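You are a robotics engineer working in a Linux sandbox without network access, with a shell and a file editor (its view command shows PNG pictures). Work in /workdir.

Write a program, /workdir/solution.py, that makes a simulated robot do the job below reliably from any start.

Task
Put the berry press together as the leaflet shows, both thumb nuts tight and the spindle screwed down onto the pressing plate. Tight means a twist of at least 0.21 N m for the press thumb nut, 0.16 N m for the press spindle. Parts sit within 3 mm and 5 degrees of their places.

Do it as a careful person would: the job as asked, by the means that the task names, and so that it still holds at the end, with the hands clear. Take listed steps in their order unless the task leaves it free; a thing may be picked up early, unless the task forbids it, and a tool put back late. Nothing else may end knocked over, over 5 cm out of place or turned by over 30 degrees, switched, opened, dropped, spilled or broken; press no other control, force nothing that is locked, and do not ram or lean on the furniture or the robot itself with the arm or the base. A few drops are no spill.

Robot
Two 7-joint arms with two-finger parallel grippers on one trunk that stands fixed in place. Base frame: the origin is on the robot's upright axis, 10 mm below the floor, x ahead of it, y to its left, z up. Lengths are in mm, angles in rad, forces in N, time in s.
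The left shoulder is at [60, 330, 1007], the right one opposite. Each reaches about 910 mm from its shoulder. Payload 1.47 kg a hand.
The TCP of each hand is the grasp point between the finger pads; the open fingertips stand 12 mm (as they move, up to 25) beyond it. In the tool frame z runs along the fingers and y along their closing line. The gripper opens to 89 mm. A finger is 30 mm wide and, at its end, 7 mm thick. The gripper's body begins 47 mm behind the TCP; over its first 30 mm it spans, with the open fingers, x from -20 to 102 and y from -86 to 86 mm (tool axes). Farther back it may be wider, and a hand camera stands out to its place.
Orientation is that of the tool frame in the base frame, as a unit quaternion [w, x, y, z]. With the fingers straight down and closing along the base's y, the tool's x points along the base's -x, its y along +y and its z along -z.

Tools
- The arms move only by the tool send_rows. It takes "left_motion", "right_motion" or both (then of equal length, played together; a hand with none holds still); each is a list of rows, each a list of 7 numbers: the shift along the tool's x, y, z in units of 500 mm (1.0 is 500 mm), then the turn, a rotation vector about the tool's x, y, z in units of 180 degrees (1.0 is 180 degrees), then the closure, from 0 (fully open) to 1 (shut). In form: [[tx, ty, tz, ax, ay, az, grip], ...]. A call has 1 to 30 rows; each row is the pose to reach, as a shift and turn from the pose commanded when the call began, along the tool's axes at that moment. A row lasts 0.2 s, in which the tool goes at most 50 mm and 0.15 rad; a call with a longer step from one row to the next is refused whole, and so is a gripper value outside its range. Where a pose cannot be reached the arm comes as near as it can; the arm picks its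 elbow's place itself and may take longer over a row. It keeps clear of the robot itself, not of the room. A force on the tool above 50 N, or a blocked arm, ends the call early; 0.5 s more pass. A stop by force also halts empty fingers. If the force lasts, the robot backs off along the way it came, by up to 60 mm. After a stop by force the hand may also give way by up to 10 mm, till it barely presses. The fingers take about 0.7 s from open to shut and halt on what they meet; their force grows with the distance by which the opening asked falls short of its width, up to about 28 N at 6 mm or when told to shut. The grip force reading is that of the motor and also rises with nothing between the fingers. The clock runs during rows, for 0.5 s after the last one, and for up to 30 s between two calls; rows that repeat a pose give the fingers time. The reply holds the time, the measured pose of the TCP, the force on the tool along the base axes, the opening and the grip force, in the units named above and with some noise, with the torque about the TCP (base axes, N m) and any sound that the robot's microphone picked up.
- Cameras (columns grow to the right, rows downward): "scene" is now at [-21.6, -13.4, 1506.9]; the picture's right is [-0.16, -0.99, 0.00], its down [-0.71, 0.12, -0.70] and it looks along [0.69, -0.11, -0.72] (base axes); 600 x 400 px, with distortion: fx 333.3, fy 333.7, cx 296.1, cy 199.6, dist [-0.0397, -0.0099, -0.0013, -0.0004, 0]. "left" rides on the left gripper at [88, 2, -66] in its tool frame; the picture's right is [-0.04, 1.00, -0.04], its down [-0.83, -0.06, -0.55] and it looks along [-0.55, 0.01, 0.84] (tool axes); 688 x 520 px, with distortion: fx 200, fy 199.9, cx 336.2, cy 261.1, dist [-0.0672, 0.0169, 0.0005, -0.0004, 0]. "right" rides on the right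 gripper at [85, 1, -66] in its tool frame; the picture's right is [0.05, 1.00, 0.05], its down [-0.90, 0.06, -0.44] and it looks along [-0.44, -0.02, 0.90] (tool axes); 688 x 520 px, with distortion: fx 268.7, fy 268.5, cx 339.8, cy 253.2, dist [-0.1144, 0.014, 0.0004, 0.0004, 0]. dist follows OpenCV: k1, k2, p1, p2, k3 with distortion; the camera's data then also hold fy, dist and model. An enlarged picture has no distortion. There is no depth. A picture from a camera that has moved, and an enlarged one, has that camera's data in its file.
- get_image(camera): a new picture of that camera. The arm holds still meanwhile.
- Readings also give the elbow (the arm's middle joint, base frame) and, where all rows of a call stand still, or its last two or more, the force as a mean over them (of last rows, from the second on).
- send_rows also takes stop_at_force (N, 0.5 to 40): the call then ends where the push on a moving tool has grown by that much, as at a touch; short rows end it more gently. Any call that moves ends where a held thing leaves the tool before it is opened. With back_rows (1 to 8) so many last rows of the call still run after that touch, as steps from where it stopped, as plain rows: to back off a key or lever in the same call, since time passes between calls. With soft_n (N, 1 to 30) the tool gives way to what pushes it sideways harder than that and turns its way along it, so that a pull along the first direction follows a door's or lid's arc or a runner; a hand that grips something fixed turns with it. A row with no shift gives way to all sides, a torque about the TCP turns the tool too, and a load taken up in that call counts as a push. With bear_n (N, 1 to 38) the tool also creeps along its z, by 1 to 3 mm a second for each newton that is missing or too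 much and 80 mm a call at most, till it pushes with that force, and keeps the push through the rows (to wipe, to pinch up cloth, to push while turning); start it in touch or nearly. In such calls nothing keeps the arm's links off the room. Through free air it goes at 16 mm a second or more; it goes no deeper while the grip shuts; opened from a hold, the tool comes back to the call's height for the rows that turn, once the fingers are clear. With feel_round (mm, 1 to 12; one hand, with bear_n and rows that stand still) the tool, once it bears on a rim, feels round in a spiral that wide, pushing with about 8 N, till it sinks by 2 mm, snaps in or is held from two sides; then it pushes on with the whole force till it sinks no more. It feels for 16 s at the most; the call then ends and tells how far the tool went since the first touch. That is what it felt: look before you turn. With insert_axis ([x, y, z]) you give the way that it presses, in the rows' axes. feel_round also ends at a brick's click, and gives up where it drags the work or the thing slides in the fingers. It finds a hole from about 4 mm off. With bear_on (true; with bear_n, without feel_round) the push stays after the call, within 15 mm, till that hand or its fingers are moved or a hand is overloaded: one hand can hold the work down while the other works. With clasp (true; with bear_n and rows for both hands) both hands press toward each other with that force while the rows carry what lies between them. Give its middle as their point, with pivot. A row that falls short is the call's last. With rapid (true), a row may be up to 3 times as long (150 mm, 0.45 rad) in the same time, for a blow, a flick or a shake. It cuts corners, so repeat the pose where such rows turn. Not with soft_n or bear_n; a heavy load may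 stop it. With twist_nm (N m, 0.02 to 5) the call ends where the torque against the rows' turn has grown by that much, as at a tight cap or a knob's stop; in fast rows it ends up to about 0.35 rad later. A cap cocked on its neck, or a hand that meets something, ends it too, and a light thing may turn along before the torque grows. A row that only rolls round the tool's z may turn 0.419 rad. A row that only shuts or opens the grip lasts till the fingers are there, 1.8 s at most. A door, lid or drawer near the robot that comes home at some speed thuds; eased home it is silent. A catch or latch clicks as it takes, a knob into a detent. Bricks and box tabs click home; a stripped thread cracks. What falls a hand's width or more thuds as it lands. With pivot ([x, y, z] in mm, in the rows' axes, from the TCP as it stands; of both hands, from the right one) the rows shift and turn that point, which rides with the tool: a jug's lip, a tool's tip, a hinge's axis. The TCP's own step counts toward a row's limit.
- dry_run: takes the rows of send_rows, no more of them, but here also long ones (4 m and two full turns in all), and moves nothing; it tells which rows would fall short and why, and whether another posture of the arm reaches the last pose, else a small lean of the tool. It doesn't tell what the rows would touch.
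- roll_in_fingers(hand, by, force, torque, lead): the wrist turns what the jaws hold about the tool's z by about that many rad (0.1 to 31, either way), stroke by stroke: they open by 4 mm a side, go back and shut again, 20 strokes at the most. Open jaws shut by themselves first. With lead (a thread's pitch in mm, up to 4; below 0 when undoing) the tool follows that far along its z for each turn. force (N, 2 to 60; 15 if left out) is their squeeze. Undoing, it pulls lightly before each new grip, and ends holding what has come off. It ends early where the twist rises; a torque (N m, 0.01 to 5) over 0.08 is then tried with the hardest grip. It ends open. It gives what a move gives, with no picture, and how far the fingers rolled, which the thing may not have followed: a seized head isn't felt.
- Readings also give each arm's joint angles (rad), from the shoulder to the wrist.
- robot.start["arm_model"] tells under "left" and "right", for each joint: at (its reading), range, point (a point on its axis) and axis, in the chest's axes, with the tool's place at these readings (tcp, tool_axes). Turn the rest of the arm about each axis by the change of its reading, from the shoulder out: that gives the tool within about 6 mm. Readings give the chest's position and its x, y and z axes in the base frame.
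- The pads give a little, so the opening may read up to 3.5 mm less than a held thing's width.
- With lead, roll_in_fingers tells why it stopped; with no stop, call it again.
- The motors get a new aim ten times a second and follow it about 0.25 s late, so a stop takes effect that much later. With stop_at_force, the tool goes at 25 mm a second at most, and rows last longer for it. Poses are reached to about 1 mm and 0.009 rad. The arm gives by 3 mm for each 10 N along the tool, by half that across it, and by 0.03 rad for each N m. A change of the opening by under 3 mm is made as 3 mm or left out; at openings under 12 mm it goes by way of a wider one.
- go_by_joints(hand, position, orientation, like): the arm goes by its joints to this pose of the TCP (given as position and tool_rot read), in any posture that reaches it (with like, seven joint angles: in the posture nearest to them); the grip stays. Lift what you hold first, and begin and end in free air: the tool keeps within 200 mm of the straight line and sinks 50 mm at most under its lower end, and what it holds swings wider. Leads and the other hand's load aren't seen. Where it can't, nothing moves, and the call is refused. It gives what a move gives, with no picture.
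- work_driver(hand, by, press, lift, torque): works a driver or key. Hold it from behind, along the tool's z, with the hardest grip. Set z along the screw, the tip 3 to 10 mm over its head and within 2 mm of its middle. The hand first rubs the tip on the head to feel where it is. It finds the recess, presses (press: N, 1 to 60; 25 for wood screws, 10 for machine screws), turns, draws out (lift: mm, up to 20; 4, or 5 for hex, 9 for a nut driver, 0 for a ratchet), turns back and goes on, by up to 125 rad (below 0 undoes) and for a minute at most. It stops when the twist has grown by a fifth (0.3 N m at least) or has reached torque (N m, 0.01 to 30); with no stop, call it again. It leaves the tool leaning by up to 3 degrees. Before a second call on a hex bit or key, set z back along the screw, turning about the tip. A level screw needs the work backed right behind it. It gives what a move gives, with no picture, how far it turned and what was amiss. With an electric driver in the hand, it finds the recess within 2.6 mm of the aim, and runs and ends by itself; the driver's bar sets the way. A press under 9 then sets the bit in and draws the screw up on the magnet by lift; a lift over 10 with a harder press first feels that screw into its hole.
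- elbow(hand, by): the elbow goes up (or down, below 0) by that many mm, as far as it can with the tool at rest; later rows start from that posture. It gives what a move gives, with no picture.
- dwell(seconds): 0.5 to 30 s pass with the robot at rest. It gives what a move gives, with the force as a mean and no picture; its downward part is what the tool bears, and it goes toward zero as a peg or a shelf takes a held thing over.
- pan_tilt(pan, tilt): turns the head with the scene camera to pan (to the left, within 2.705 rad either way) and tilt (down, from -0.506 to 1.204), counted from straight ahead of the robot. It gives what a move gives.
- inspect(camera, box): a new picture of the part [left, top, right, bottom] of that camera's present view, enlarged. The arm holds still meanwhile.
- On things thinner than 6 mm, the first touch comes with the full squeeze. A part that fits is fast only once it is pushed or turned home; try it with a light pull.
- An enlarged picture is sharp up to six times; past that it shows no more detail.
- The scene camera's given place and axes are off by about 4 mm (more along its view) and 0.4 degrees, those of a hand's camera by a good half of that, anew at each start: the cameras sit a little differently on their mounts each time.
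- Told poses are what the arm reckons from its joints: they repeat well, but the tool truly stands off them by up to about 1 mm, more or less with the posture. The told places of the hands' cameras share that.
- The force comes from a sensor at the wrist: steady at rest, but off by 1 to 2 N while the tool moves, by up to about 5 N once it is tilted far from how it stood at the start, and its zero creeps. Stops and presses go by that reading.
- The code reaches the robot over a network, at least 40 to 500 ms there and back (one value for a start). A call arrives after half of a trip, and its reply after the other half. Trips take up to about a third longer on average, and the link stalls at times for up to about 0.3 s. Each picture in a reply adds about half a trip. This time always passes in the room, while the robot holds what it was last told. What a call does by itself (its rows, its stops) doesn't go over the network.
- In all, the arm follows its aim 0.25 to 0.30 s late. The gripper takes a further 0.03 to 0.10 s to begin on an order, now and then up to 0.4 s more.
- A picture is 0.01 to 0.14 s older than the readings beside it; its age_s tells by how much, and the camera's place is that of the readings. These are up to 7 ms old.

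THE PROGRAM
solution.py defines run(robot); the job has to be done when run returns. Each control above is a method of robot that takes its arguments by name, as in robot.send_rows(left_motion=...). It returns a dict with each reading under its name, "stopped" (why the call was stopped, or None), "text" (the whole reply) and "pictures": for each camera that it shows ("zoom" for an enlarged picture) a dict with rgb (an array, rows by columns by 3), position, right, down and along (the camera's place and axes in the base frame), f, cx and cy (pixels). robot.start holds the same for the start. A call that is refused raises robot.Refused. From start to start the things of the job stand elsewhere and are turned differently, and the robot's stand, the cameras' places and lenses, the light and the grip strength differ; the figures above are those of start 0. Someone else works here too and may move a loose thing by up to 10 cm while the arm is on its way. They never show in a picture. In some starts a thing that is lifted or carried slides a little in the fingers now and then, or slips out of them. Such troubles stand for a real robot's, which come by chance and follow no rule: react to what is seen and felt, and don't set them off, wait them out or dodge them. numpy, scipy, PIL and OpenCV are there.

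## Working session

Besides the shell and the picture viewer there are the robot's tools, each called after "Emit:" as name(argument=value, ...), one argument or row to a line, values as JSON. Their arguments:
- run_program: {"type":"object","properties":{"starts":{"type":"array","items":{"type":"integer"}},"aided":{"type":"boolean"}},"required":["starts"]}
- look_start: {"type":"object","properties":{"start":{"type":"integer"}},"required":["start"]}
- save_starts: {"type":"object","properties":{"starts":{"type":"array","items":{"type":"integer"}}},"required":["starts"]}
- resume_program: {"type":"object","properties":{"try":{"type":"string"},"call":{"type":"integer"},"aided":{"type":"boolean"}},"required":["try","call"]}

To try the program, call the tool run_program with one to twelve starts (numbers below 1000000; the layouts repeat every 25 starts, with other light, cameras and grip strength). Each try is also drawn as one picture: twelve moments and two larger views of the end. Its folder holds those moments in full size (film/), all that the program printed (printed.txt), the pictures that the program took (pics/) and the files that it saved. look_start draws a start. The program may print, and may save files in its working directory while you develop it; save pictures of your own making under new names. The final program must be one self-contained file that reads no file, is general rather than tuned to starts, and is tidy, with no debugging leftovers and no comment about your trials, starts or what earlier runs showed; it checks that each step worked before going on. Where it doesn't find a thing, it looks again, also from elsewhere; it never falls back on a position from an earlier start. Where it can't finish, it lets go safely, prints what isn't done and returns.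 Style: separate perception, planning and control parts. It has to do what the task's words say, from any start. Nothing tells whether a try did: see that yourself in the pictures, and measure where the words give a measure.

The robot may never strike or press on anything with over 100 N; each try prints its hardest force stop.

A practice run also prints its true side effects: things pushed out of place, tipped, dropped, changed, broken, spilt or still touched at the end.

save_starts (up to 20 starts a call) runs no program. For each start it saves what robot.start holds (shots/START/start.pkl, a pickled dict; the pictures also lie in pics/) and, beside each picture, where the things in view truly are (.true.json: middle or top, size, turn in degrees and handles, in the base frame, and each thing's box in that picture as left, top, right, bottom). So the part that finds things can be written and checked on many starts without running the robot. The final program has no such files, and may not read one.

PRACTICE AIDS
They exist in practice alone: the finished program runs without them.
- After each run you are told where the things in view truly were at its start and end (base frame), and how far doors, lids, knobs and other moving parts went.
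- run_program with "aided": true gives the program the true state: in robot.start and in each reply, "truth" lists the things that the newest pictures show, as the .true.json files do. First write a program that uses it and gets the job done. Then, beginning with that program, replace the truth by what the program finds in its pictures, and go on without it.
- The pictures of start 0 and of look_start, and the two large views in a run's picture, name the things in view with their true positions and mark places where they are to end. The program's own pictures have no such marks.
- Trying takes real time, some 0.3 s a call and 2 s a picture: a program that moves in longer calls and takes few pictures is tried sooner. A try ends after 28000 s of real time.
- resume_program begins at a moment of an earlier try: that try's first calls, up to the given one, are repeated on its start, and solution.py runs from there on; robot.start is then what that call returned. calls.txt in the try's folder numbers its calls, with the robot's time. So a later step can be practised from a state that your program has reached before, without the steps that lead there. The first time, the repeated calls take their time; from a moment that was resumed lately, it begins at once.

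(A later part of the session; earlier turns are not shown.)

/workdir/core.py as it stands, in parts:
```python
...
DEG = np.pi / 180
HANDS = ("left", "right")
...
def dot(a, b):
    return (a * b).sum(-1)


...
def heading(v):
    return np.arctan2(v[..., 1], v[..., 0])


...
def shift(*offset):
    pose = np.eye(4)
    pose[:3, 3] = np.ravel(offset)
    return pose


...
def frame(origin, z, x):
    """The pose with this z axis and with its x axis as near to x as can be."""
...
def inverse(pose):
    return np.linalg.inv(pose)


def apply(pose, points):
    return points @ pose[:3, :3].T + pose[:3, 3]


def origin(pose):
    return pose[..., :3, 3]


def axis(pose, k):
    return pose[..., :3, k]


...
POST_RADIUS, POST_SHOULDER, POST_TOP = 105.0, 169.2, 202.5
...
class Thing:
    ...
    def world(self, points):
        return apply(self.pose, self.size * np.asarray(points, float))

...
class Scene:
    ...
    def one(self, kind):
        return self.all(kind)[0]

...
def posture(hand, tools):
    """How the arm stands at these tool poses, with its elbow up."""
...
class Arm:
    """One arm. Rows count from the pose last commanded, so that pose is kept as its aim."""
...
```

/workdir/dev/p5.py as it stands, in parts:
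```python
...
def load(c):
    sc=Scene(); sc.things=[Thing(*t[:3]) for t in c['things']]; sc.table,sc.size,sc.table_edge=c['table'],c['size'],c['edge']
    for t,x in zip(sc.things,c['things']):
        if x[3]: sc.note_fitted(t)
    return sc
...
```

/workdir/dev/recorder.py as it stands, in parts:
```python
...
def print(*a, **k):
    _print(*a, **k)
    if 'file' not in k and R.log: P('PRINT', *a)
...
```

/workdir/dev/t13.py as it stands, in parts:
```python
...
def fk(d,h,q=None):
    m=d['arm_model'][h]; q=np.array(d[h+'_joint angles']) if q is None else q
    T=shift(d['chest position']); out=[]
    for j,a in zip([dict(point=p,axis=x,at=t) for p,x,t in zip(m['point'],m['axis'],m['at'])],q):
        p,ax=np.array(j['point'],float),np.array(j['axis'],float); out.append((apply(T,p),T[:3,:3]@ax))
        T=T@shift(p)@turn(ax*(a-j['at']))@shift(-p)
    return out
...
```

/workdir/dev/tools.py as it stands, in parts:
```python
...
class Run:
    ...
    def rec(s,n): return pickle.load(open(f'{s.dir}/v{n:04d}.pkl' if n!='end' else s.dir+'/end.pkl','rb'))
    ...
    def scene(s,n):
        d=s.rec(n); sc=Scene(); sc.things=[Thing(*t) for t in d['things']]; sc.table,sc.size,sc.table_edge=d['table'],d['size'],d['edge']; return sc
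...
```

View /workdir/v/a.png

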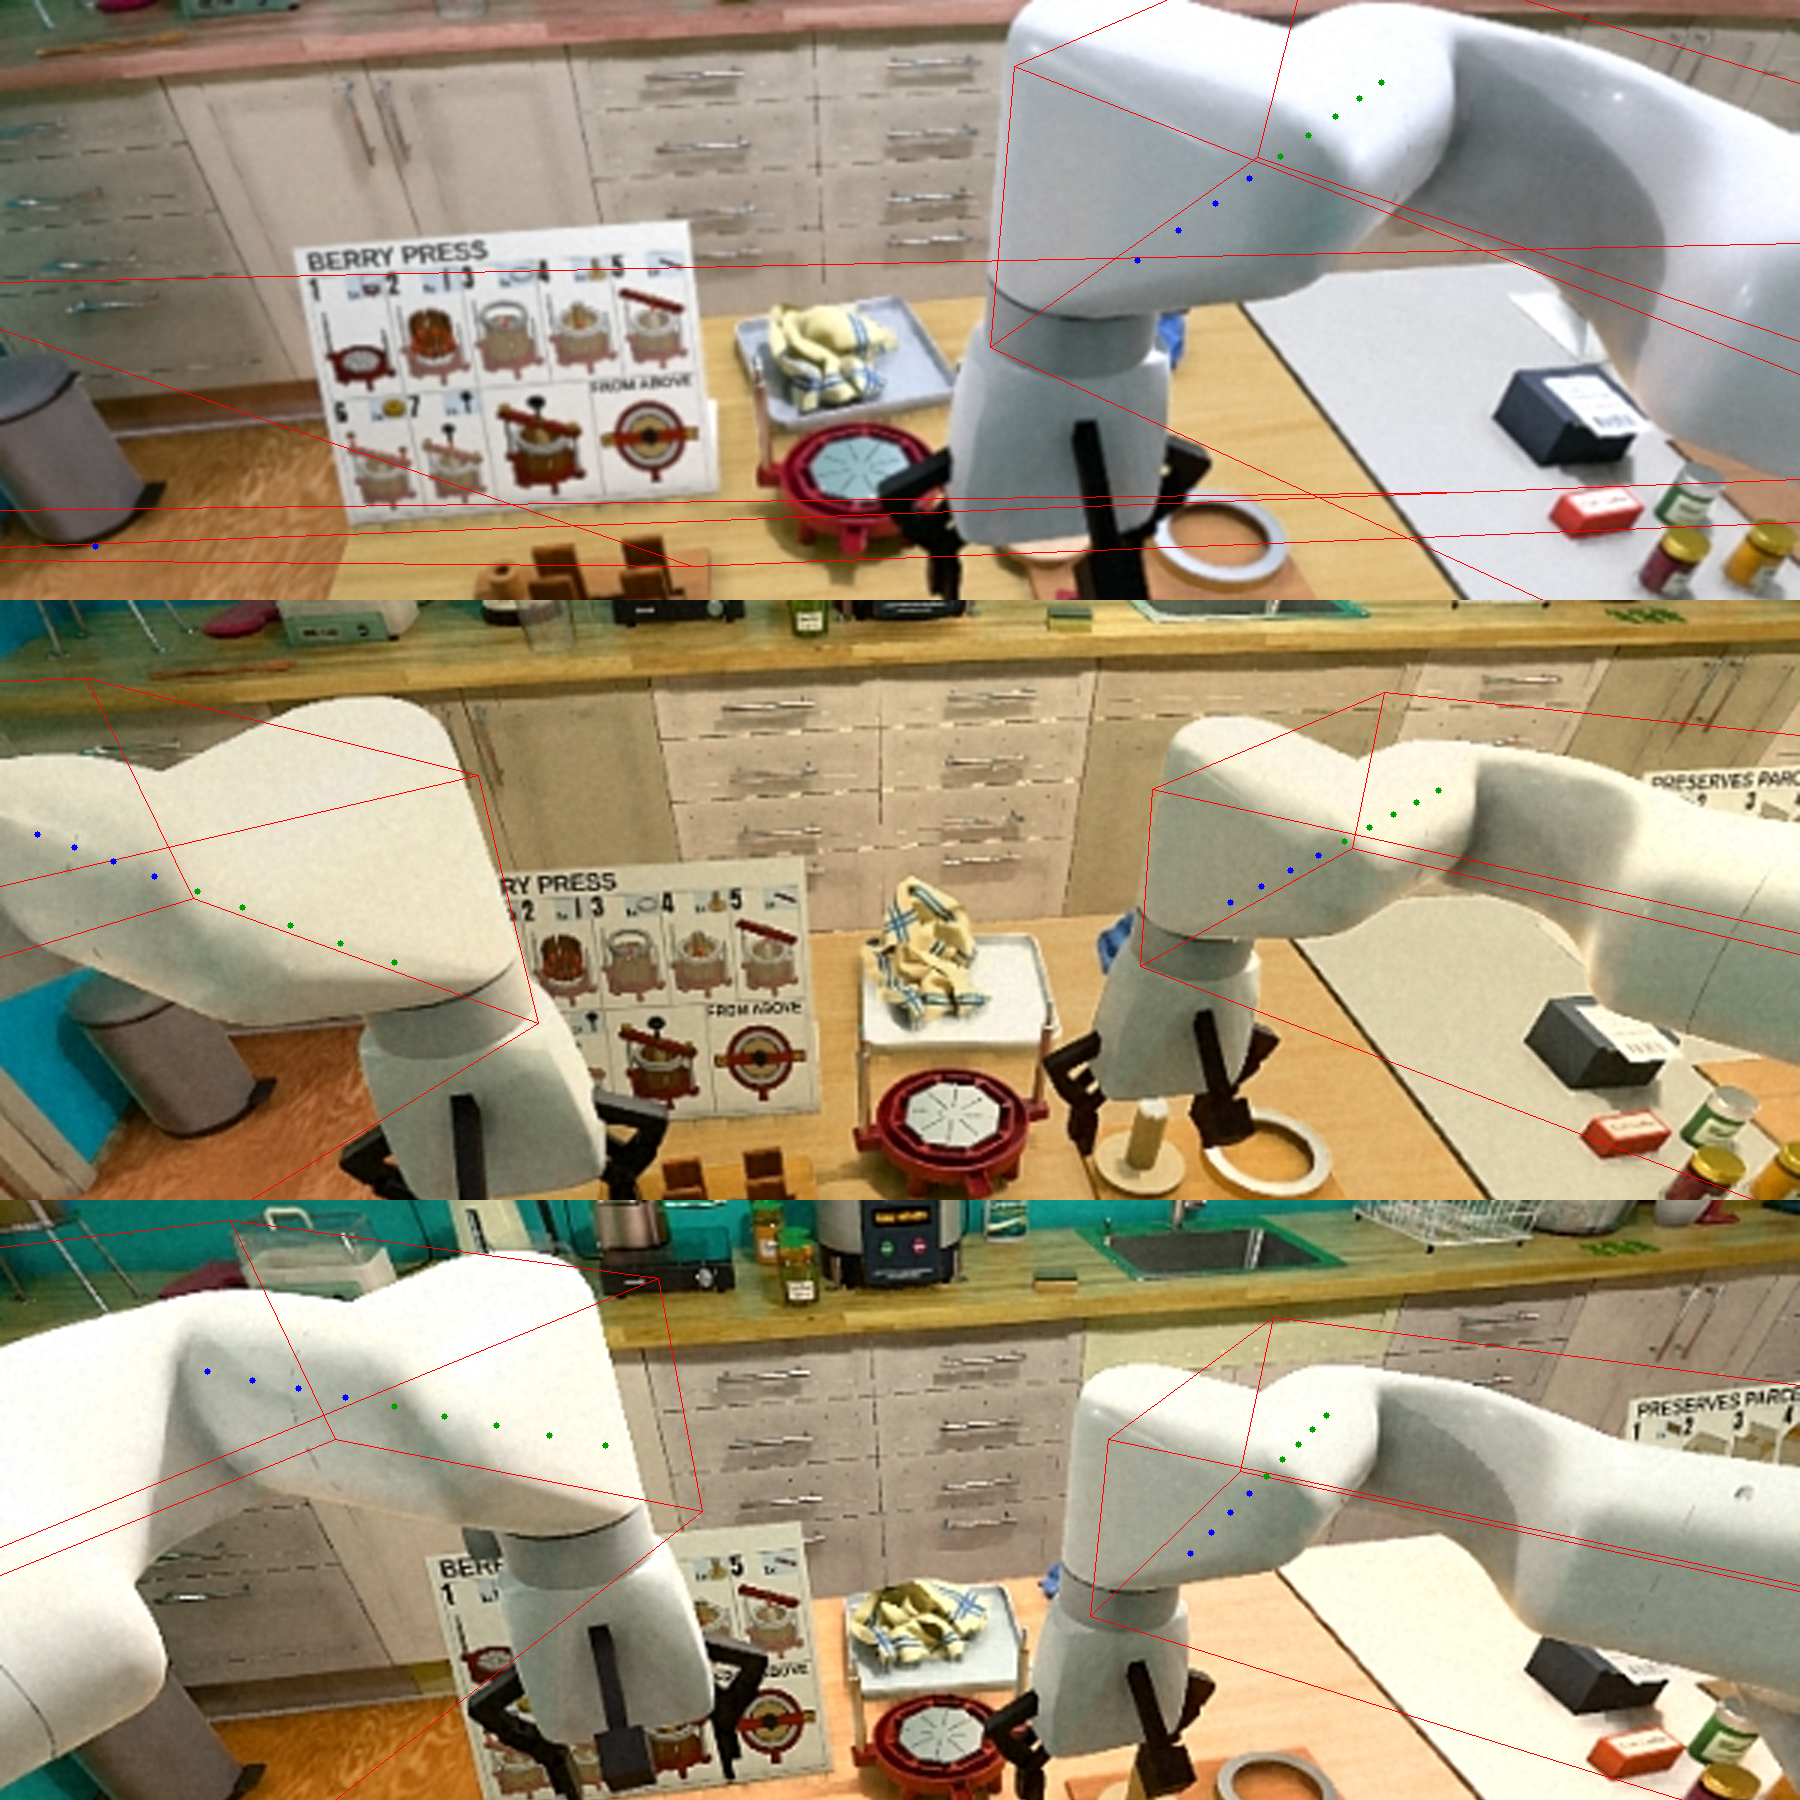

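```bash
cd /workdir/dev; cat > t14.py <<'E'
from t13 import *
d0=pickle.load(open('../shots/0/start.pkl','rb'))
def frames(h,rd):
    class B: readings=rd
    J=fk(d0,h,np.array(rd[h+'_joint angles'])); (p5,a5),(p6,a6)=J[4],J[5]; w=p5+a5*dot(p6-p5,a5)
    T=Arm(B,h).pose; P=posture(h,T); f=a5*np.sign(dot(a5,P.forearm))
    return T,frame(w,-f,a6),frame(P.wrist,-P.forearm,np.cross(P.forearm,axis(T,2))),P
rows=[]
for f in sorted(glob.glob('../runs/03[024]_*/v*.pkl')+glob.glob('../runs/027_*/v*.pkl'))[::3]:
    rd=pickle.load(open(f,'rb'))['readings']
    for h in HANDS:
        if rd[h+'_position'][2]<900:
            T,A,F,P=frames(h,rd); R=inverse(F)@A
            rows.append([*origin(R),*(apply(R,200*Z)[:2]),np.degrees(heading(axis(R,0))),A[2,3]-F[2,3],apply(A,200*Z)[2]-apply(F,200*Z)[2],P.bend/DEG])
rows=np.array(rows); print(len(rows)); print(np.percentile(rows,[0,1,5,50,95,99,100],axis=0))
r=Run('027_start83'); n=max(k for k in r.ns if k<506); print(n); rd=r.rec(n)['readings']; sc=r.scene(n)
n2=min(k for k in r.ns if k>506)
for k in (n,n2):
    rd=r.rec(k)['readings']; T,A,F,P=frames('right',rd); print(k,origin(T),rd['right_joint angles'])
    S=shift(np.array([667.1,105.8,823.5])-origin(T)); posts=sc.one('pan').world([(0,105,POST_TOP),(0,-105,POST_TOP)])
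    print(apply(inverse(S@A),posts),apply(inverse(S@F),posts))
E
python3 t14.py; sed -n '/^\[50[3-9] /p' ../runs/027_start83/log.txt | cut -c1-150
```

```text
927
[[ -36.7  -16.1  -15.5 -133.  -132.3  -37.1  -45.6  -99.8   22.6]
 [ -23.4   -6.5   -7.9  -77.5  -78.9  -18.7  -22.7  -61.5   29.7]
 [ -13.7   -2.1   -4.   -45.2  -16.7   -9.7   -4.9  -25.8   40.6]
 [   3.8   -0.2   -0.6   12.4    1.4   -1.2   -0.2   -2.1   61.4]
 [  25.2    0.5    0.1   82.7   21.1    5.3    2.2    0.1   75.2]
 [  34.8    0.8    0.3  105.1   42.9   10.1    4.6    0.3   93.2]
 [  51.2    1.     0.6  126.    71.1   22.7    6.8    0.5  106.5]]
503
503 [667.5 115.2 827. ] [0.377, 1.063, 0.185, 0.991, 0.621, 0.96, -1.609]
[[ -66.3   35.3   -5.1]
 [-218.1  -29.9  120.2]] [[ -71.4   33.    -6.6]
 [-226.5  -43.9  107.7]]
509 [ 477.9 -304.  1071.4] [-0.058, -0.443, -0.098, 2.311, 0.534, 1.042, -0.164]
[[-114.   -27.2 -116.5]
 [-289.5 -136.9 -104.5]] [[-112.6  -26.2 -121.1]
 [-286.2 -139.3 -117.7]]
[503 1008s]    look left [657.4 160.5 763.6] 27.0 _asm>assemble>act>carry>take>measure>watch
[503 1008s] refit 0.0s [501, 502, 503]
[504 1011s]     send_rows right 3 {'stop_at_force': 8} [665.3, 116.7, 831.0] F [0.5, -1.0, -0.8] gap 45.2 j567 [0.632, 0.97, -1.648]   ['the right for
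[504 1011s] PRINT the right arm was stopped: the arm fell short; looking again
[505 1012s]     send_rows right 2  [663.7, 116.7, 830.6] F [0.3, -1.0, -0.9] gap 57.3 j567 [0.63, 0.977, -1.644]   ['the right forearm leant on someth
[506 1014s]     send_rows right 4  [667.1, 105.8, 823.5] F [0.4, -0.9, -0.8] gap 57.3 j567 [0.627, 0.979, -1.644]  stopped in row 2 (right hand): the 
[507 1019s]     send_rows right 20  [563.0, -120.4, 1071.3] F [0.6, -0.7, -0.4] gap 57.3 j567 [0.682, 1.005, -0.805]   ['stops so far: 1']
[508 1022s]     send_rows right 10  [477.9, -304.0, 1071.4] F [0.8, -0.5, -0.5] gap 57.3 j567 [0.534, 1.042, -0.164]   ['stops so far: 1']
[509 1022s]    look right [ 567.8 -192.2  862.1] 160 >act>recover>check_press>find_pan_again>look_round
```

```bash
cd /workdir && cat build.sh && wc -l src/*.py && grep -n "FOREARM" src/*.py
```

```text
#!/bin/sh
# build.sh [dev]  : dev adds the recorder
cd /workdir; cat src/*.py > core.py
if [ "$1" = dev ]; then cat core.py dev/recorder.py $2 > solution.py; else cp core.py solution.py; fi
python3 -c "import ast;ast.parse(open('solution.py').read())"; wc -l solution.py
   151 src/a_geometry.py
   336 src/b_shapes.py
   487 src/c_perception.py
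   423 src/d_planning.py
   188 src/e_control.py
   437 src/f_job.py
  2022 total
src/b_shapes.py:317:UPPER_ARM, FOREARM, FOREARM_BEND, WRIST_OFFSET, HAND_LENGTH = 297.7, 351.2, 12.75 * DEG, 76.0, 247.0
src/b_shapes.py:318:FOREARM_ROOM = np.array([((-105, 105), (-105, 105), (-105, FOREARM))])  # a box from the wrist toward the elbow
src/d_planning.py:26:        corner = np.arccos(np.clip((stretch**2 + FOREARM**2 - UPPER_ARM**2) / (2 * stretch * FOREARM), -1, 1))
src/d_planning.py:27:        slope = (np.arcsin(wrist[..., 2] / stretch) - corner - FOREARM_BEND)[..., None]
src/d_planning.py:89:    return clearance(frame(arm.wrist, -arm.forearm, Z), FOREARM_ROOM, cloud[cloud[:, 2] > arm.wrist[2] - 180], 1) > 0
```

```bash
cd /workdir && cat src/d_planning.py
```

```text
# ======================================================================================
# Planning: which hand takes a thing how, where it looks from, and which way it goes
# ======================================================================================

LONGEST_STRETCH = 633.0
STRIDE, TURN_STRIDE = 30.0, 0.135
STAND_OFF = 42.0

# The wrist's place, its distance from the shoulder, the forearm's direction, and the angles of the wrist's three joints.
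Posture = collections.namedtuple("Posture", "wrist stretch forearm twist bend roll")
# Which hand holds a thing how, where it takes it, and as which of its twins the thing ends there.
Move = collections.namedtuple("Move", "hand grasp seat twin")


def posture(hand, tools):
    """How the arm stands at these tool poses, with its elbow up."""
    x, z = axis(tools, 0), axis(tools, 2)
    flange = origin(tools) - HAND_LENGTH * z - SHOULDER[hand]
    forearm = unit(flange)
    for _ in range(6):
        out = unit(forearm - dot(forearm, z)[..., None] * z)
        wrist = flange - WRIST_OFFSET * out
        stretch = norm(wrist)
        corner = np.arccos(np.clip((stretch**2 + FOREARM**2 - UPPER_ARM**2) / (2 * stretch * FOREARM), -1, 1))
        slope = (np.arcsin(wrist[..., 2] / stretch) - corner - FOREARM_BEND)[..., None]
        ahead = towards(heading(wrist))
        forearm = ahead * np.cos(slope) + Z * np.sin(slope)
    under = ahead * np.sin(slope) - Z * np.cos(slope)
    twist = np.arctan2(dot(z, np.cross(forearm, under)), dot(z, under))
    bend = np.arctan2(dot(forearm, out), dot(forearm, z))
    roll = np.arctan2(dot(x, np.cross(z, out)), dot(x, out))
    return Posture(SHOULDER[hand] + wrist, stretch, forearm, twist, bend, roll)


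def strain(hand, tools):
    """How near these tool poses bring the arm to one of its limits: 0 is easy, over 1 is too much."""
    arm = posture(hand, tools)
    margins = [(LONGEST_STRETCH - arm.stretch) / 30, (arm.stretch - 250) / 60, (110 - abs(arm.twist) / DEG) / 40,
               (arm.bend / DEG - 20) / 15, (158 - abs(arm.roll) / DEG) / 60]
    return np.maximum(1 - np.min(margins, 0), 0)


def leant(tool, rotation):
    """The tool pose, turned about the TCP by a rotation vector in the base's axes."""
    return shift(origin(tool)) @ turn(rotation) @ shift(-origin(tool)) @ tool


def eased(hand, tool):
    """The tool pose, leant toward the shoulder or away from it as far as the arm needs to reach it."""
    angles = np.arange(-40, 41, 2)
    tools = np.array([leant(tool, angle * DEG * unit(np.cross(origin(tool) - SHOULDER[hand], Z))) for angle in angles])
    return tools[np.argmin(np.maximum(strain(hand, tools), 1) + abs(angles) / 100)]


def aloft(tool):
    """The tool pose, raised to where the hand and its load are over all things."""
    return shift(max(1130 - tool[2, 3], 0) * Z) @ tool


def tool_pose(position, yaw, lean=(0, 0, 0)):
    """Fingers down and the tool's x at this heading, then leant by a level rotation vector."""
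    return shift(position) @ turn(lean) @ frame((0, 0, 0), -Z, towards(yaw))


def steps(hand, start, goal, stride=STRIDE):
    """Tool poses from start to goal, one for each row; the wrist rolls the way round that it can."""
    def parts(tool):
        lean, ahead = swing(-Z, axis(tool, 2)), heading(origin(tool) - SHOULDER[hand])
        return np.r_[origin(tool), ahead + wrap(heading(axis(turn(-lean) @ tool, 0)) - ahead), lean]

    begin, change = parts(start), parts(goal) - parts(start)
    count = int(max(norm(change[:3]) / stride, 1.05 * (abs(change[3]) + norm(change[4:])) / TURN_STRIDE)) + 1
    return [tool_pose(part[:3], part[3], part[4:]) for part in begin + np.outer(np.arange(1, count + 1) / count, change)]


def clearance(pose, boxes, cloud, enough):
    """How far the cloud's points stay from boxes that are given in the frame of a pose."""
    points = apply(inverse(pose), cloud)
    for k in (1, 0, 2):
        points = points[(points[:, k] > boxes[:, k, 0].min() - enough) & (points[:, k] < boxes[:, k, 1].max() + enough)]
    outside = [np.maximum(boxes[:, k, :1] - points[:, k], points[:, k] - boxes[:, k, 1:]) for k in range(3)]
    return np.sqrt(sum(np.maximum(part, 0) ** 2 for part in outside).min(initial=enough**2))


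def forearm_is_clear(hand, tool, cloud):
    arm = posture(hand, tool)
    return clearance(frame(arm.wrist, -arm.forearm, Z), FOREARM_ROOM, cloud[cloud[:, 2] > arm.wrist[2] - 180], 1) > 0


def swept(boxes, back):
    """The room that boxes in the tool frame take up as the hand draws back so far along its fingers."""
    return boxes - back * np.outer(Z, (1, 0))


def lowest(pose, boxes):
    return (boxes * pose[2, :3, None]).min(2).sum(1).min() + pose[2, 3]


def cloud_of(things):
    return np.vstack([np.empty((0, 3))] + [thing.skin for thing in things])


def route(hand, start, goal, gap, scene, load=None):
    """Tool poses from start to goal, over the things and no higher than need be; None if there's no way."""
    cloud, bodies = cloud_of(scene.without(load)), [(np.eye(4), hand_boxes(gap))]
    if load:
        bodies.append((inverse(start) @ load.pose, load.size * load.shape.bounds[None]))

    def room(tool):
        return np.array([min(clearance(tool @ grip, boxes, cloud, 22), lowest(tool @ grip, boxes) - scene.table - RAIL_TOP)
                         for grip, boxes in bodies])

    def passable(tools, least):
        roll = posture(hand, np.array(tools)).roll
        return (strain(hand, np.array(tools)).max() < limit and abs(np.diff(roll)).max(initial=0) < 1
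                and all((room(tool) >= least - 2).all() and forearm_is_clear(hand, tool, cloud) for tool in tools))

    limit, at_start, at_goal = max(1.2, strain(hand, start) + 0.1), room(start), room(goal)
    if passable(steps(hand, start, goal, STRIDE / 2), 22 if norm(origin(goal - start)) > 40 else np.minimum(at_start, at_goal)):
        return steps(hand, start, goal)
    for straighten, height in itertools.product((0, 1), np.arange(max(start[2, 3], goal[2, 3]), scene.table + 480, 20)):
        above = [eased(hand, shift(0, 0, height - tool[2, 3]) @ leant(tool, straighten * swing(axis(tool, 2), -Z)))
                 for tool in (start, goal)]
        up, across, down = steps(hand, start, above[0]), steps(hand, *above), steps(hand, above[1], goal)
        if (passable(across, 22) and passable(up, at_start - 0.3 * abs(at_start))
                and passable(down, at_goal - 0.3 * abs(at_goal))):
            return up + across + down
    return None


class Grasp:
    """A way to hold a thing, in the thing's own frame.

    The fingers close along one axis and point along another, tilted about the first. The spot on the thing comes
    to lie so far (bite) behind the fingertips, and so far (aside) from their middle toward their lower edge.
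    """

    def __init__(self, width, spare, spot, closing, tilt, bite, aside=0.0, cost=0.0, pointing=-Z):
        self.width, self.opening, self.tilt = width, width + spare, tilt
        self.cost = cost + min(abs(tilt) / 30, 2)
        along = apply(turn(tilt * DEG * closing), unit(pointing - closing * dot(closing, pointing)))
        across = np.cross(closing, along)
        self.pose = frame(spot + along * (bite - fingertips(width)) + aside * np.sign(across[2]) * across, along, across)
        self.boxes = np.unique(np.vstack([hand_boxes(width), hand_boxes(self.opening)]), axis=0)

    def turned(self, twin):
        grasp = copy.copy(self)
        grasp.pose = twin @ self.pose
        return grasp

    def squared(self, grip):
        """A thing's pose in the tool frame, once the closing fingers have centred it and turned it square to them."""
        seen = grip @ self.pose
        return frame(origin(seen) * (1, 0, 1), axis(seen, 2) * (1, 0, 1), axis(seen, 0) * (1, 0, 1)) @ inverse(self.pose)


def grasps_of(thing, awkward=False):
    """The ways to hold a thing; the steeply tilted and the shallow ones only if it lies awkwardly."""
    def tilts(gentle, steep=()):
        return sorted({sign * tilt for tilt in gentle + awkward * steep for sign in (1, -1)})

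    size = thing.size
    if thing.kind == "stave":
        top, middle = size * STAVE_LENGTH - 13, size * STAVE_LENGTH / 2
        bites = (13,) + awkward * (2, -9)
        by_faces = [(top, tilt, bite) for tilt in tilts((0, 7, 14, 21, 30), (45, 65, 90)) for bite in bites]
        by_faces += [(middle, tilt, bite) for tilt in tilts((), (72, 90)) for bite in (2, -9)]
        by_edges = [(top - 20, tilt) for tilt in tilts((), (45, 58, 70, 89))]
        by_edges += [(z, tilt) for z in (middle - 15, 8) for tilt in tilts((), (70, 89))]
        return ([Grasp(10 * size, 12, z * Z, Y, tilt, bite, cost=(13 - bite) / 20) for z, tilt, bite in by_faces]
                + [Grasp(40 * size, 14, z * Z + 3.3 * np.sign(tilt) * Y, X, tilt, 0, -15) for z, tilt in by_edges]
                + [Grasp(40 * size, 14, top * Z, X, tilt, 10, cost=2) for tilt in tilts((0, 12, 24))])
    if thing.kind == "hoop":
        wall, draft = size * np.array([63, 0, HOOP_HEIGHT]), unit(X + 0.058 * Z)
        return [Grasp(19.5, 14, wall, side * draft, tilt, 12 - abs(tilt) / 6)
                for side in (1, -1) for tilt in tilts((0, 8, 16), (24, 32))]
    if thing.kind == "plate":
        stem = (size * PLATE_HEIGHT - 12) * Z
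        return [Grasp(35.7 * size, 16, stem, Y, tilt, 14) for tilt in tilts((0, 8, 16, 24), (34, 45, 65, 85, 105))]
    if thing.kind == "beam":
        return [Grasp(32 * size, 18, 2.5 * Z, X, tilt, 0, 15 * (tilt != 0)) for tilt in tilts((0, 10, 20), (30, 40))]
    if thing.kind == "nut":
        ways = [(3 + abs(tilt) / 9, tilt, 0, 7 * (tilt != 0), 0.2 * (tilt != 0))
                for tilt in tilts((0, 1, 8, 16, 24, 32), (40, 50))]
        ways += [(8, tilt, 0, 10, 1.5) for tilt in tilts((), (1, 12, 24, 36))]
        ways += [(10 * size, tilt, 7, aside, 0.2) for tilt in tilts((), (62, 75, 90, 105)) for aside in (0, 7)]
        ways += [(size * NUT_HEIGHT - depth, tilt, 0, aside, 0.2) for tilt in tilts((), (120, 135, 150, 168, 179))
                 for depth, aside in ((1.5, 0), (2.8, 9))]
        return [Grasp(29.5 * size, 16, z * Z, Y, *way) for z, *way in ways]
    knob = size * (KNOB_FOOT + 8) * Z
    by_knob = [Grasp(47.4 * size, 18, knob, Y, tilt, 11)
               for tilt in tilts((0, 8, 16, 24, 32), (42, 52, 62, 72, 82, 95, 110, 125))]
    by_knob += [Grasp(47.4 * size, 18, (size * KNOB_TOP - 3.5) * Z, Y, tilt, 0, -13) for tilt in tilts((), (125, 133, 141))]
    by_rod = [Grasp(13 * size, 16, 30 * Z, Y, tilt, 4, cost=6) for tilt in tilts((), (55, 76, 95, 115))]
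    beside_rod = size * np.array([-10, 0, (KNOB_FOOT + KNOB_TOP) / 2])
    by_faces = [Grasp((KNOB_TOP - KNOB_FOOT) * size, 18, beside_rod, side * Z, 0, 0, cost=4, pointing=X) for side in (1, -1)]
    return by_knob + by_rod + awkward * by_faces


class Holds:
    """For a thing where it is, or in a seat: what it costs each hand to hold and raise it by each grasp, and as which twin."""

    def __init__(self, thing, grasps, others, scene, seat=None):
        self.grasps, self.seat = grasps, seat
        self.costs, self.twins = np.full((len(HANDS), len(grasps)), np.inf), {}
        thing, rise = (thing.at(seat.pose), seat.depth + 12) if seat else (thing, 30)
        loose = [other for other in others if other in scene.loose()]
        if seat and any(overlap(thing.at(shift(height * Z) @ thing.pose), loose) > 0 for height in (0, rise)):
            return
        turns, cloud = twins(thing), cloud_of(others)
        floor, near = min(thing.skin[:, 2].min(), scene.table + 2 * BOARD_TOP), cloud[norm(cloud - thing.middle) < 380]
        for (h, hand), (g, grasp) in itertools.product(enumerate(HANDS), enumerate(grasps)):
            tools = thing.pose @ turns @ grasp.pose
            effort = np.maximum(strain(hand, tools), strain(hand, shift(rise * Z) @ tools))
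            lean = angle_between(axis(tools, 2), -Z)
            efforts = effort**2 + abs(posture(hand, tools).roll) / 20 + lean**2 + (np.maximum(lean / DEG - 58, 0) / 11) ** 2
            efforts += grasp.cost + 1.5 * scene.setbacks[thing.kind, hand, grasp.tilt]
            for k in np.argsort(np.where(effort < 1, efforts, np.inf)):
                if effort[k] >= 1 or efforts[k] >= self.costs[h, g]:
                    break
                if lowest(tools[k], grasp.boxes) < floor + 0.5:
                    continue
                room = clearance(tools[k], swept(grasp.boxes, STAND_OFF), near, 12)
                cost = efforts[k] + 5 / (1 + room) - 5 / 13
                if room > 0.4 and cost < self.costs[h, g] and forearm_is_clear(hand, tools[k], cloud):
                    self.costs[h, g], self.twins[h, g] = cost, turns[k]

    def cost_to(self, target):
        return (self.costs + target.costs).min()

    def move_to(self, target):
        """The cheapest way to carry the thing to the target's seat without changing the grip."""
        best = np.unravel_index((self.costs + target.costs).argmin(), self.costs.shape)
        taken_as, put_as = self.twins[best], target.twins[best]
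        return Move(HANDS[best[0]], self.grasps[best[1]].turned(taken_as), target.seat, put_as @ inverse(taken_as))


def rests(thing, rack):
    """Seats where the thing can be left for a moment, to be taken another way."""
    if thing.kind == "stave":
        return [Seat(rack, shift(x, y, BOARD_TOP) @ turn(90 * DEG * Z), RAIL_TOP - BOARD_TOP)
                for x in GROOVES for y in (-45, 0, 45)]
    if thing.kind == "nut":
        return [Seat(rack, shift(x, 115, BOARD_TOP), 0) for x in GROOVES[:3]]
    if thing.kind == "spindle":
        lying = [Seat(rack, shift(x, 195, 5.4) @ turn(-76 * DEG * Y), 0) for x in (100, 150)]
        return [Seat(rack, shift(*SOCKET, BOARD_TOP), SOCKET_TOP - BOARD_TOP)] + lying
    return [Seat(rack, shift(np.mean(GROOVES), 0, RAIL_TOP), 0)]


def beds(thing, rack):
    """Rests on and beside the rack where a thing that has fallen over can be laid down again, at any heading."""
    def bed(spot, yaw, tilt):
        lying = Thing(thing.kind, turn(yaw * DEG * Z) @ turn(tilt * DEG), 1)
        return Seat(rack, shift(spot - np.r_[lying.middle[:2], lying.skin[:, 2].min()]) @ lying.pose, 0)

    floor = [(x, y, z) for x in (20, 95) for y, z in ((125, BOARD_TOP), (215, 0))]
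    rails = [(x, -20, RAIL_TOP) for x in GROOVES[:2]]
    half_round, all_round = range(15, 180, 30), range(15, 360, 30)
    lies = {"stave": [(floor + rails, half_round, [90 * X, 90 * Y])],
            "nut": [(floor, all_round, [90 * Y]), (rails, (90, -90), [90 * Y]), (floor + rails, [0], [180 * Y])],
            "plate": [(floor[2:], all_round, [112 * Y])],
            "spindle": [(floor[2:], all_round, [76 * Y]), (floor, [0], [180 * Y])]}
    seats = [bed(*way) for ways in lies.get(thing.kind, ()) for way in itertools.product(*ways)]
    return [seat for seat in seats if overlap(thing.at(seat.pose), [rack]) < 0.5]


def plan_move(thing, seat, scene):
    """The next move that brings the thing to its seat, or to a rest from which it can get there; None if there's none."""
    others, rack, fallen = scene.without(thing), scene.one("rack"), bool(lean_of(thing) > 36 * DEG)
    for awkward, places, good_enough in ((fallen, (), 6), (fallen, (rests,), 16), (True, (rests, beds), np.inf)):
        grasps = grasps_of(thing, awkward)
        source, target = Holds(thing, grasps, others, scene), Holds(thing, grasps, others, scene, seat)
        stops = [Holds(thing, grasps, others, scene, rest) for place in places for rest in place(thing, rack)
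                 if overlap(thing.at(rest.pose), scene.without(thing, rack)) < -4]
        to_go = {target: 0}
        for stop in stops * 3:
            to_go[stop] = 1 + min(stop.cost_to(later) + cost for later, cost in to_go.items())
        costs = {stop: source.cost_to(stop) + cost for stop, cost in to_go.items()}
        if min(costs.values()) < good_enough:
            return source.move_to(min(costs, key=costs.get))
    return None


def slide(offset):
    """Shifts that grow in short steps up to the offset."""
    return np.array([shift(part) for part in np.linspace(0 * offset, offset, round(norm(offset) / 5) + 1)])


def better_places(thing, scene):
    """Level offsets by which a thing can slide freely to where it is easier to take; the best first."""
    def ease(offset):
        moved = thing.at(shift(offset) @ thing.pose)
        if (scene.depth_on_table(moved.middle) < 45
                or any(overlap(thing.at(pose), others) > 0.5 for pose in slide(offset)[1:] @ shift(2 * Z) @ thing.pose)):
            return 0
        return np.sum(1 / (2 + Holds(moved, grasps, others, scene).costs)) / (50 + norm(offset)) ** 0.7

    others, grasps = scene.without(thing), grasps_of(thing, True)
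    directions = towards(heading(axis(scene.one("rack").pose, 0)) + np.arange(0, 360, 15) * DEG)
    offsets = np.vstack([length * directions for length in (30, 60, 90, 130, 170)])
    eases = np.array([ease(offset) for offset in offsets])
    return offsets[np.argsort(-eases)[: np.sum(eases > ease(0 * Z))]]


def plan_push(thing, scene):
    """The hand and the tool poses with which its shut fingers push a thing to where it can be taken, if there's a way."""
    def behind(tool, height, ahead):
        tool = shift(*thing.middle[:2], height - lowest(tool, boxes)) @ tool
        tools = slide(160 * ahead) @ shift(-160 * ahead) @ tool
        return next((tool for tool in tools if clearance(tool, boxes, skin, 9) < 8), tool)

    def is_free(hand, tool):
        return clearance(tool, boxes, cloud, 3) > 1 and forearm_is_clear(hand, tool, cloud)

    skin, cloud, boxes = thing.skin, cloud_of(scene.without(thing)), swept(hand_boxes(0), STAND_OFF)
    leans = [0 * Z] + [tilt * DEG * towards(angle * DEG) for tilt in (18, 36) for angle in range(0, 360, 45)]
    heights = np.arange(skin[:, 2].min() + 3, skin[:, 2].max() - 2, 10.5)[:3]
    for offset, lean, yaw, height in itertools.product(better_places(thing, scene), leans, (90, 270, 0, 180), heights):
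        tips_first = tool_pose((0, 0, 0), heading(offset) + yaw * DEG, lean) @ shift(-fingertips(0) * Z)
        tools = slide(offset + 6 * unit(offset)) @ behind(tips_first, height, unit(offset))
        for hand in HANDS:
            if strain(hand, tools).max() < 1 and all(is_free(hand, tool) for tool in tools[::2]):
                return hand, tools
    return None, []


def pair_up(things, seats, scene):
    """Shares like things out among their seats; gives the pairs, those with a seat that is hard to get at first."""
    grasps, placed = grasps_of(things[0]), {seat: things[0].at(seat.pose) for seat in seats}
    sources = [Holds(thing, grasps, scene.without(thing), scene) for thing in things]
    neighbours = {seat: [placed[other] for other in seats if other is not seat] for seat in seats}
    targets = [Holds(things[0], grasps, scene.without(*things) + neighbours[seat], scene, seat) for seat in seats]
    costs = np.array([[min(source.cost_to(target), 12) for target in targets] for source in sources])
    pairs = sorted(zip(*linear_sum_assignment(costs)), key=lambda pair: (costs[pair] >= 12, -targets[pair[1]].costs.min()))
    return [(things[row], seats[column]) for row, column in pairs]


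def screwing_pose(thing):
    """The hand, the tool pose and the grasp for turning a nut or the spindle about its upright axis."""
    grasp = next(grasp for grasp in grasps_of(thing) if grasp.tilt == 0)
    position = origin(thing.pose @ grasp.pose) + 3 * Z
    tools = {hand: tool_pose(position, heading(position - SHOULDER[hand])) for hand in HANDS}
    hand = min(HANDS, key=lambda hand: posture(hand, tools[hand]).stretch)
    return hand, tools[hand], grasp


def stand_off(hand, tool, grasp, scene, thing):
    """The pose, back along the fingers, from which the open hand goes in to a grasp or to which it withdraws."""
    cloud = cloud_of(scene.without(thing))
    backs = [STAND_OFF] + [back for back in (60, 80, 110) if clearance(tool, swept(grasp.boxes, back), cloud, 1) > 0]
    poses = [eased(hand, tool @ shift(-back * Z)) for back in backs]
    rooms = [min(clearance(shift(rise * Z) @ pose, grasp.boxes, cloud, 7) for rise in (0, 25, 60)) for pose in poses]
    return poses[np.argmax(rooms)]


def viewpoint(hand, mount, start, point, direction, distance, scene):
    """A tool pose from which the hand's camera sees the point from about this direction, and its cost."""
    sight = unit(Z - 0.27 * X)
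    ahead, tools = heading(point - SHOULDER[hand]), []
    for yaw, forward, sideways in itertools.product(range(-135, 136, 27), range(-10, 45, 9), range(-30, 31, 10)):
        tool = tool_pose((0, 0, 0), ahead + yaw * DEG, DEG * (sideways * towards(ahead) - forward * towards(ahead + np.pi / 2)))
        tools.append(shift(point - apply(tool, origin(mount) + distance * sight)) @ tool)
    tools = np.array(tools)
    effort = strain(hand, tools)
    costs = (angle_between(-tools[:, :3, :3] @ sight, direction) / (8 * DEG)) ** 2 + effort**2
    costs += angle_between(axis(tools, 0), axis(start, 0)) + angle_between(axis(tools, 2), -Z)
    cloud, boxes = cloud_of(scene.things), hand_boxes(WIDEST)
    for k in np.argsort(costs):
        if effort[k] < 1 and clearance(tools[k], boxes, cloud, 40) > 35 and lowest(tools[k], boxes) > scene.table + 140:
            return tools[k], costs[k]
    return None, np.inf


def search_spots(near, scene):
    """Spots to look at for a thing: where it is likely to be, then all of the table within reach, nearest first."""
    grid = [np.array([x, y, scene.table + 20]) for x in (450, 620, 790) for y in range(-700, 701, 200)]
    grid = [spot for spot in grid if scene.depth_on_table(spot) > -30 and norm(spot - near) > 70]
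    return [np.array([*near[:2], scene.table + 20])] + sorted(grid, key=lambda spot: norm(spot - near))


def waiting_pose(hand, scene):
    """Where a hand waits: out of the other's way, with its camera turned toward where the press is built."""
    side, middle = np.sign(SHOULDER[hand][1]), np.mean([pan.middle[1] for pan in scene.all("pan")] or [0])
    position = np.array([400, side * max(500, side * middle + 370), 1077])
    away = heading(position - (580, middle, 0))
    return tool_pose(position, away, 28 * DEG * towards(away + np.pi / 2))


def pan_goal(scene):
    """A free place for the pan in the direction of its spout, on the table and within good reach of both hands."""
    pan = scene.one("pan")
    centre, tree = origin(pan.pose), cKDTree(cloud_of(scene.without(pan, *scene.fitted))[:, :2])
    places = centre + level_grid(np.zeros(3), 45, 8).reshape(-1, 3)
    towable = angle_between(centre - places, axis(pan.pose, 0) + X) < 35 * DEG
    places = np.vstack([centre, places[towable & (scene.depth_on_table(places) > 85 * pan.size)]])
    room = np.min([tree.query((places + share * (centre - places))[:, :2])[0] for share in (0, 0.2, 0.4, 0.6)], 0)
    spans = np.sort([norm((places - SHOULDER[hand])[:, :2]) for hand in HANDS], 0)
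    costs = (np.maximum(spans[0] - 570, 0) / 20) ** 2 + (np.maximum(spans[1] - 600, 0) / 45) ** 2 + norm(places - centre) / 200
    costs += (np.maximum(140 * pan.size - room, 0) / 2) ** 2 + (np.maximum(130 - scene.depth_on_table(places), 0) / 25) ** 2
    return places[np.argmin(costs)]


def plan_tow(pan, goal):
    """The hand and the tool poses that tow the pan by its spout; like a trailer, it swings in behind the hand."""
    def track(end):
        tail, marks = spout + wheelbase * axis(pan.pose, 0), []
        for spot in np.linspace(spout, end, int(norm(end - spout) / 2.4) + 2):
            marks.append((spot, unit(tail - spot)))
            tail = spot + wheelbase * marks[-1][1]
        return marks

    def tools(tilt):
        return [tool_pose(spot, heading(ahead), tilt * DEG * np.cross(ahead, Z)) @ shift(-10 * Z) for spot, ahead in track(end)]

    spout, wheelbase = pan.world(SPOUT), 187 * pan.size
    end = spout + goal - origin(pan.pose)
    for _ in range(8):
        end = end + 0.7 * (goal + pan.size * SPOUT[0] * track(end)[-1][1] - end) * (1, 1, 0)
    ways = itertools.product(HANDS, map(tools, (10, 15, 20, 25, 30)))
    return min(ways, key=lambda way: strain(way[0], np.array(way[1])).max())
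```

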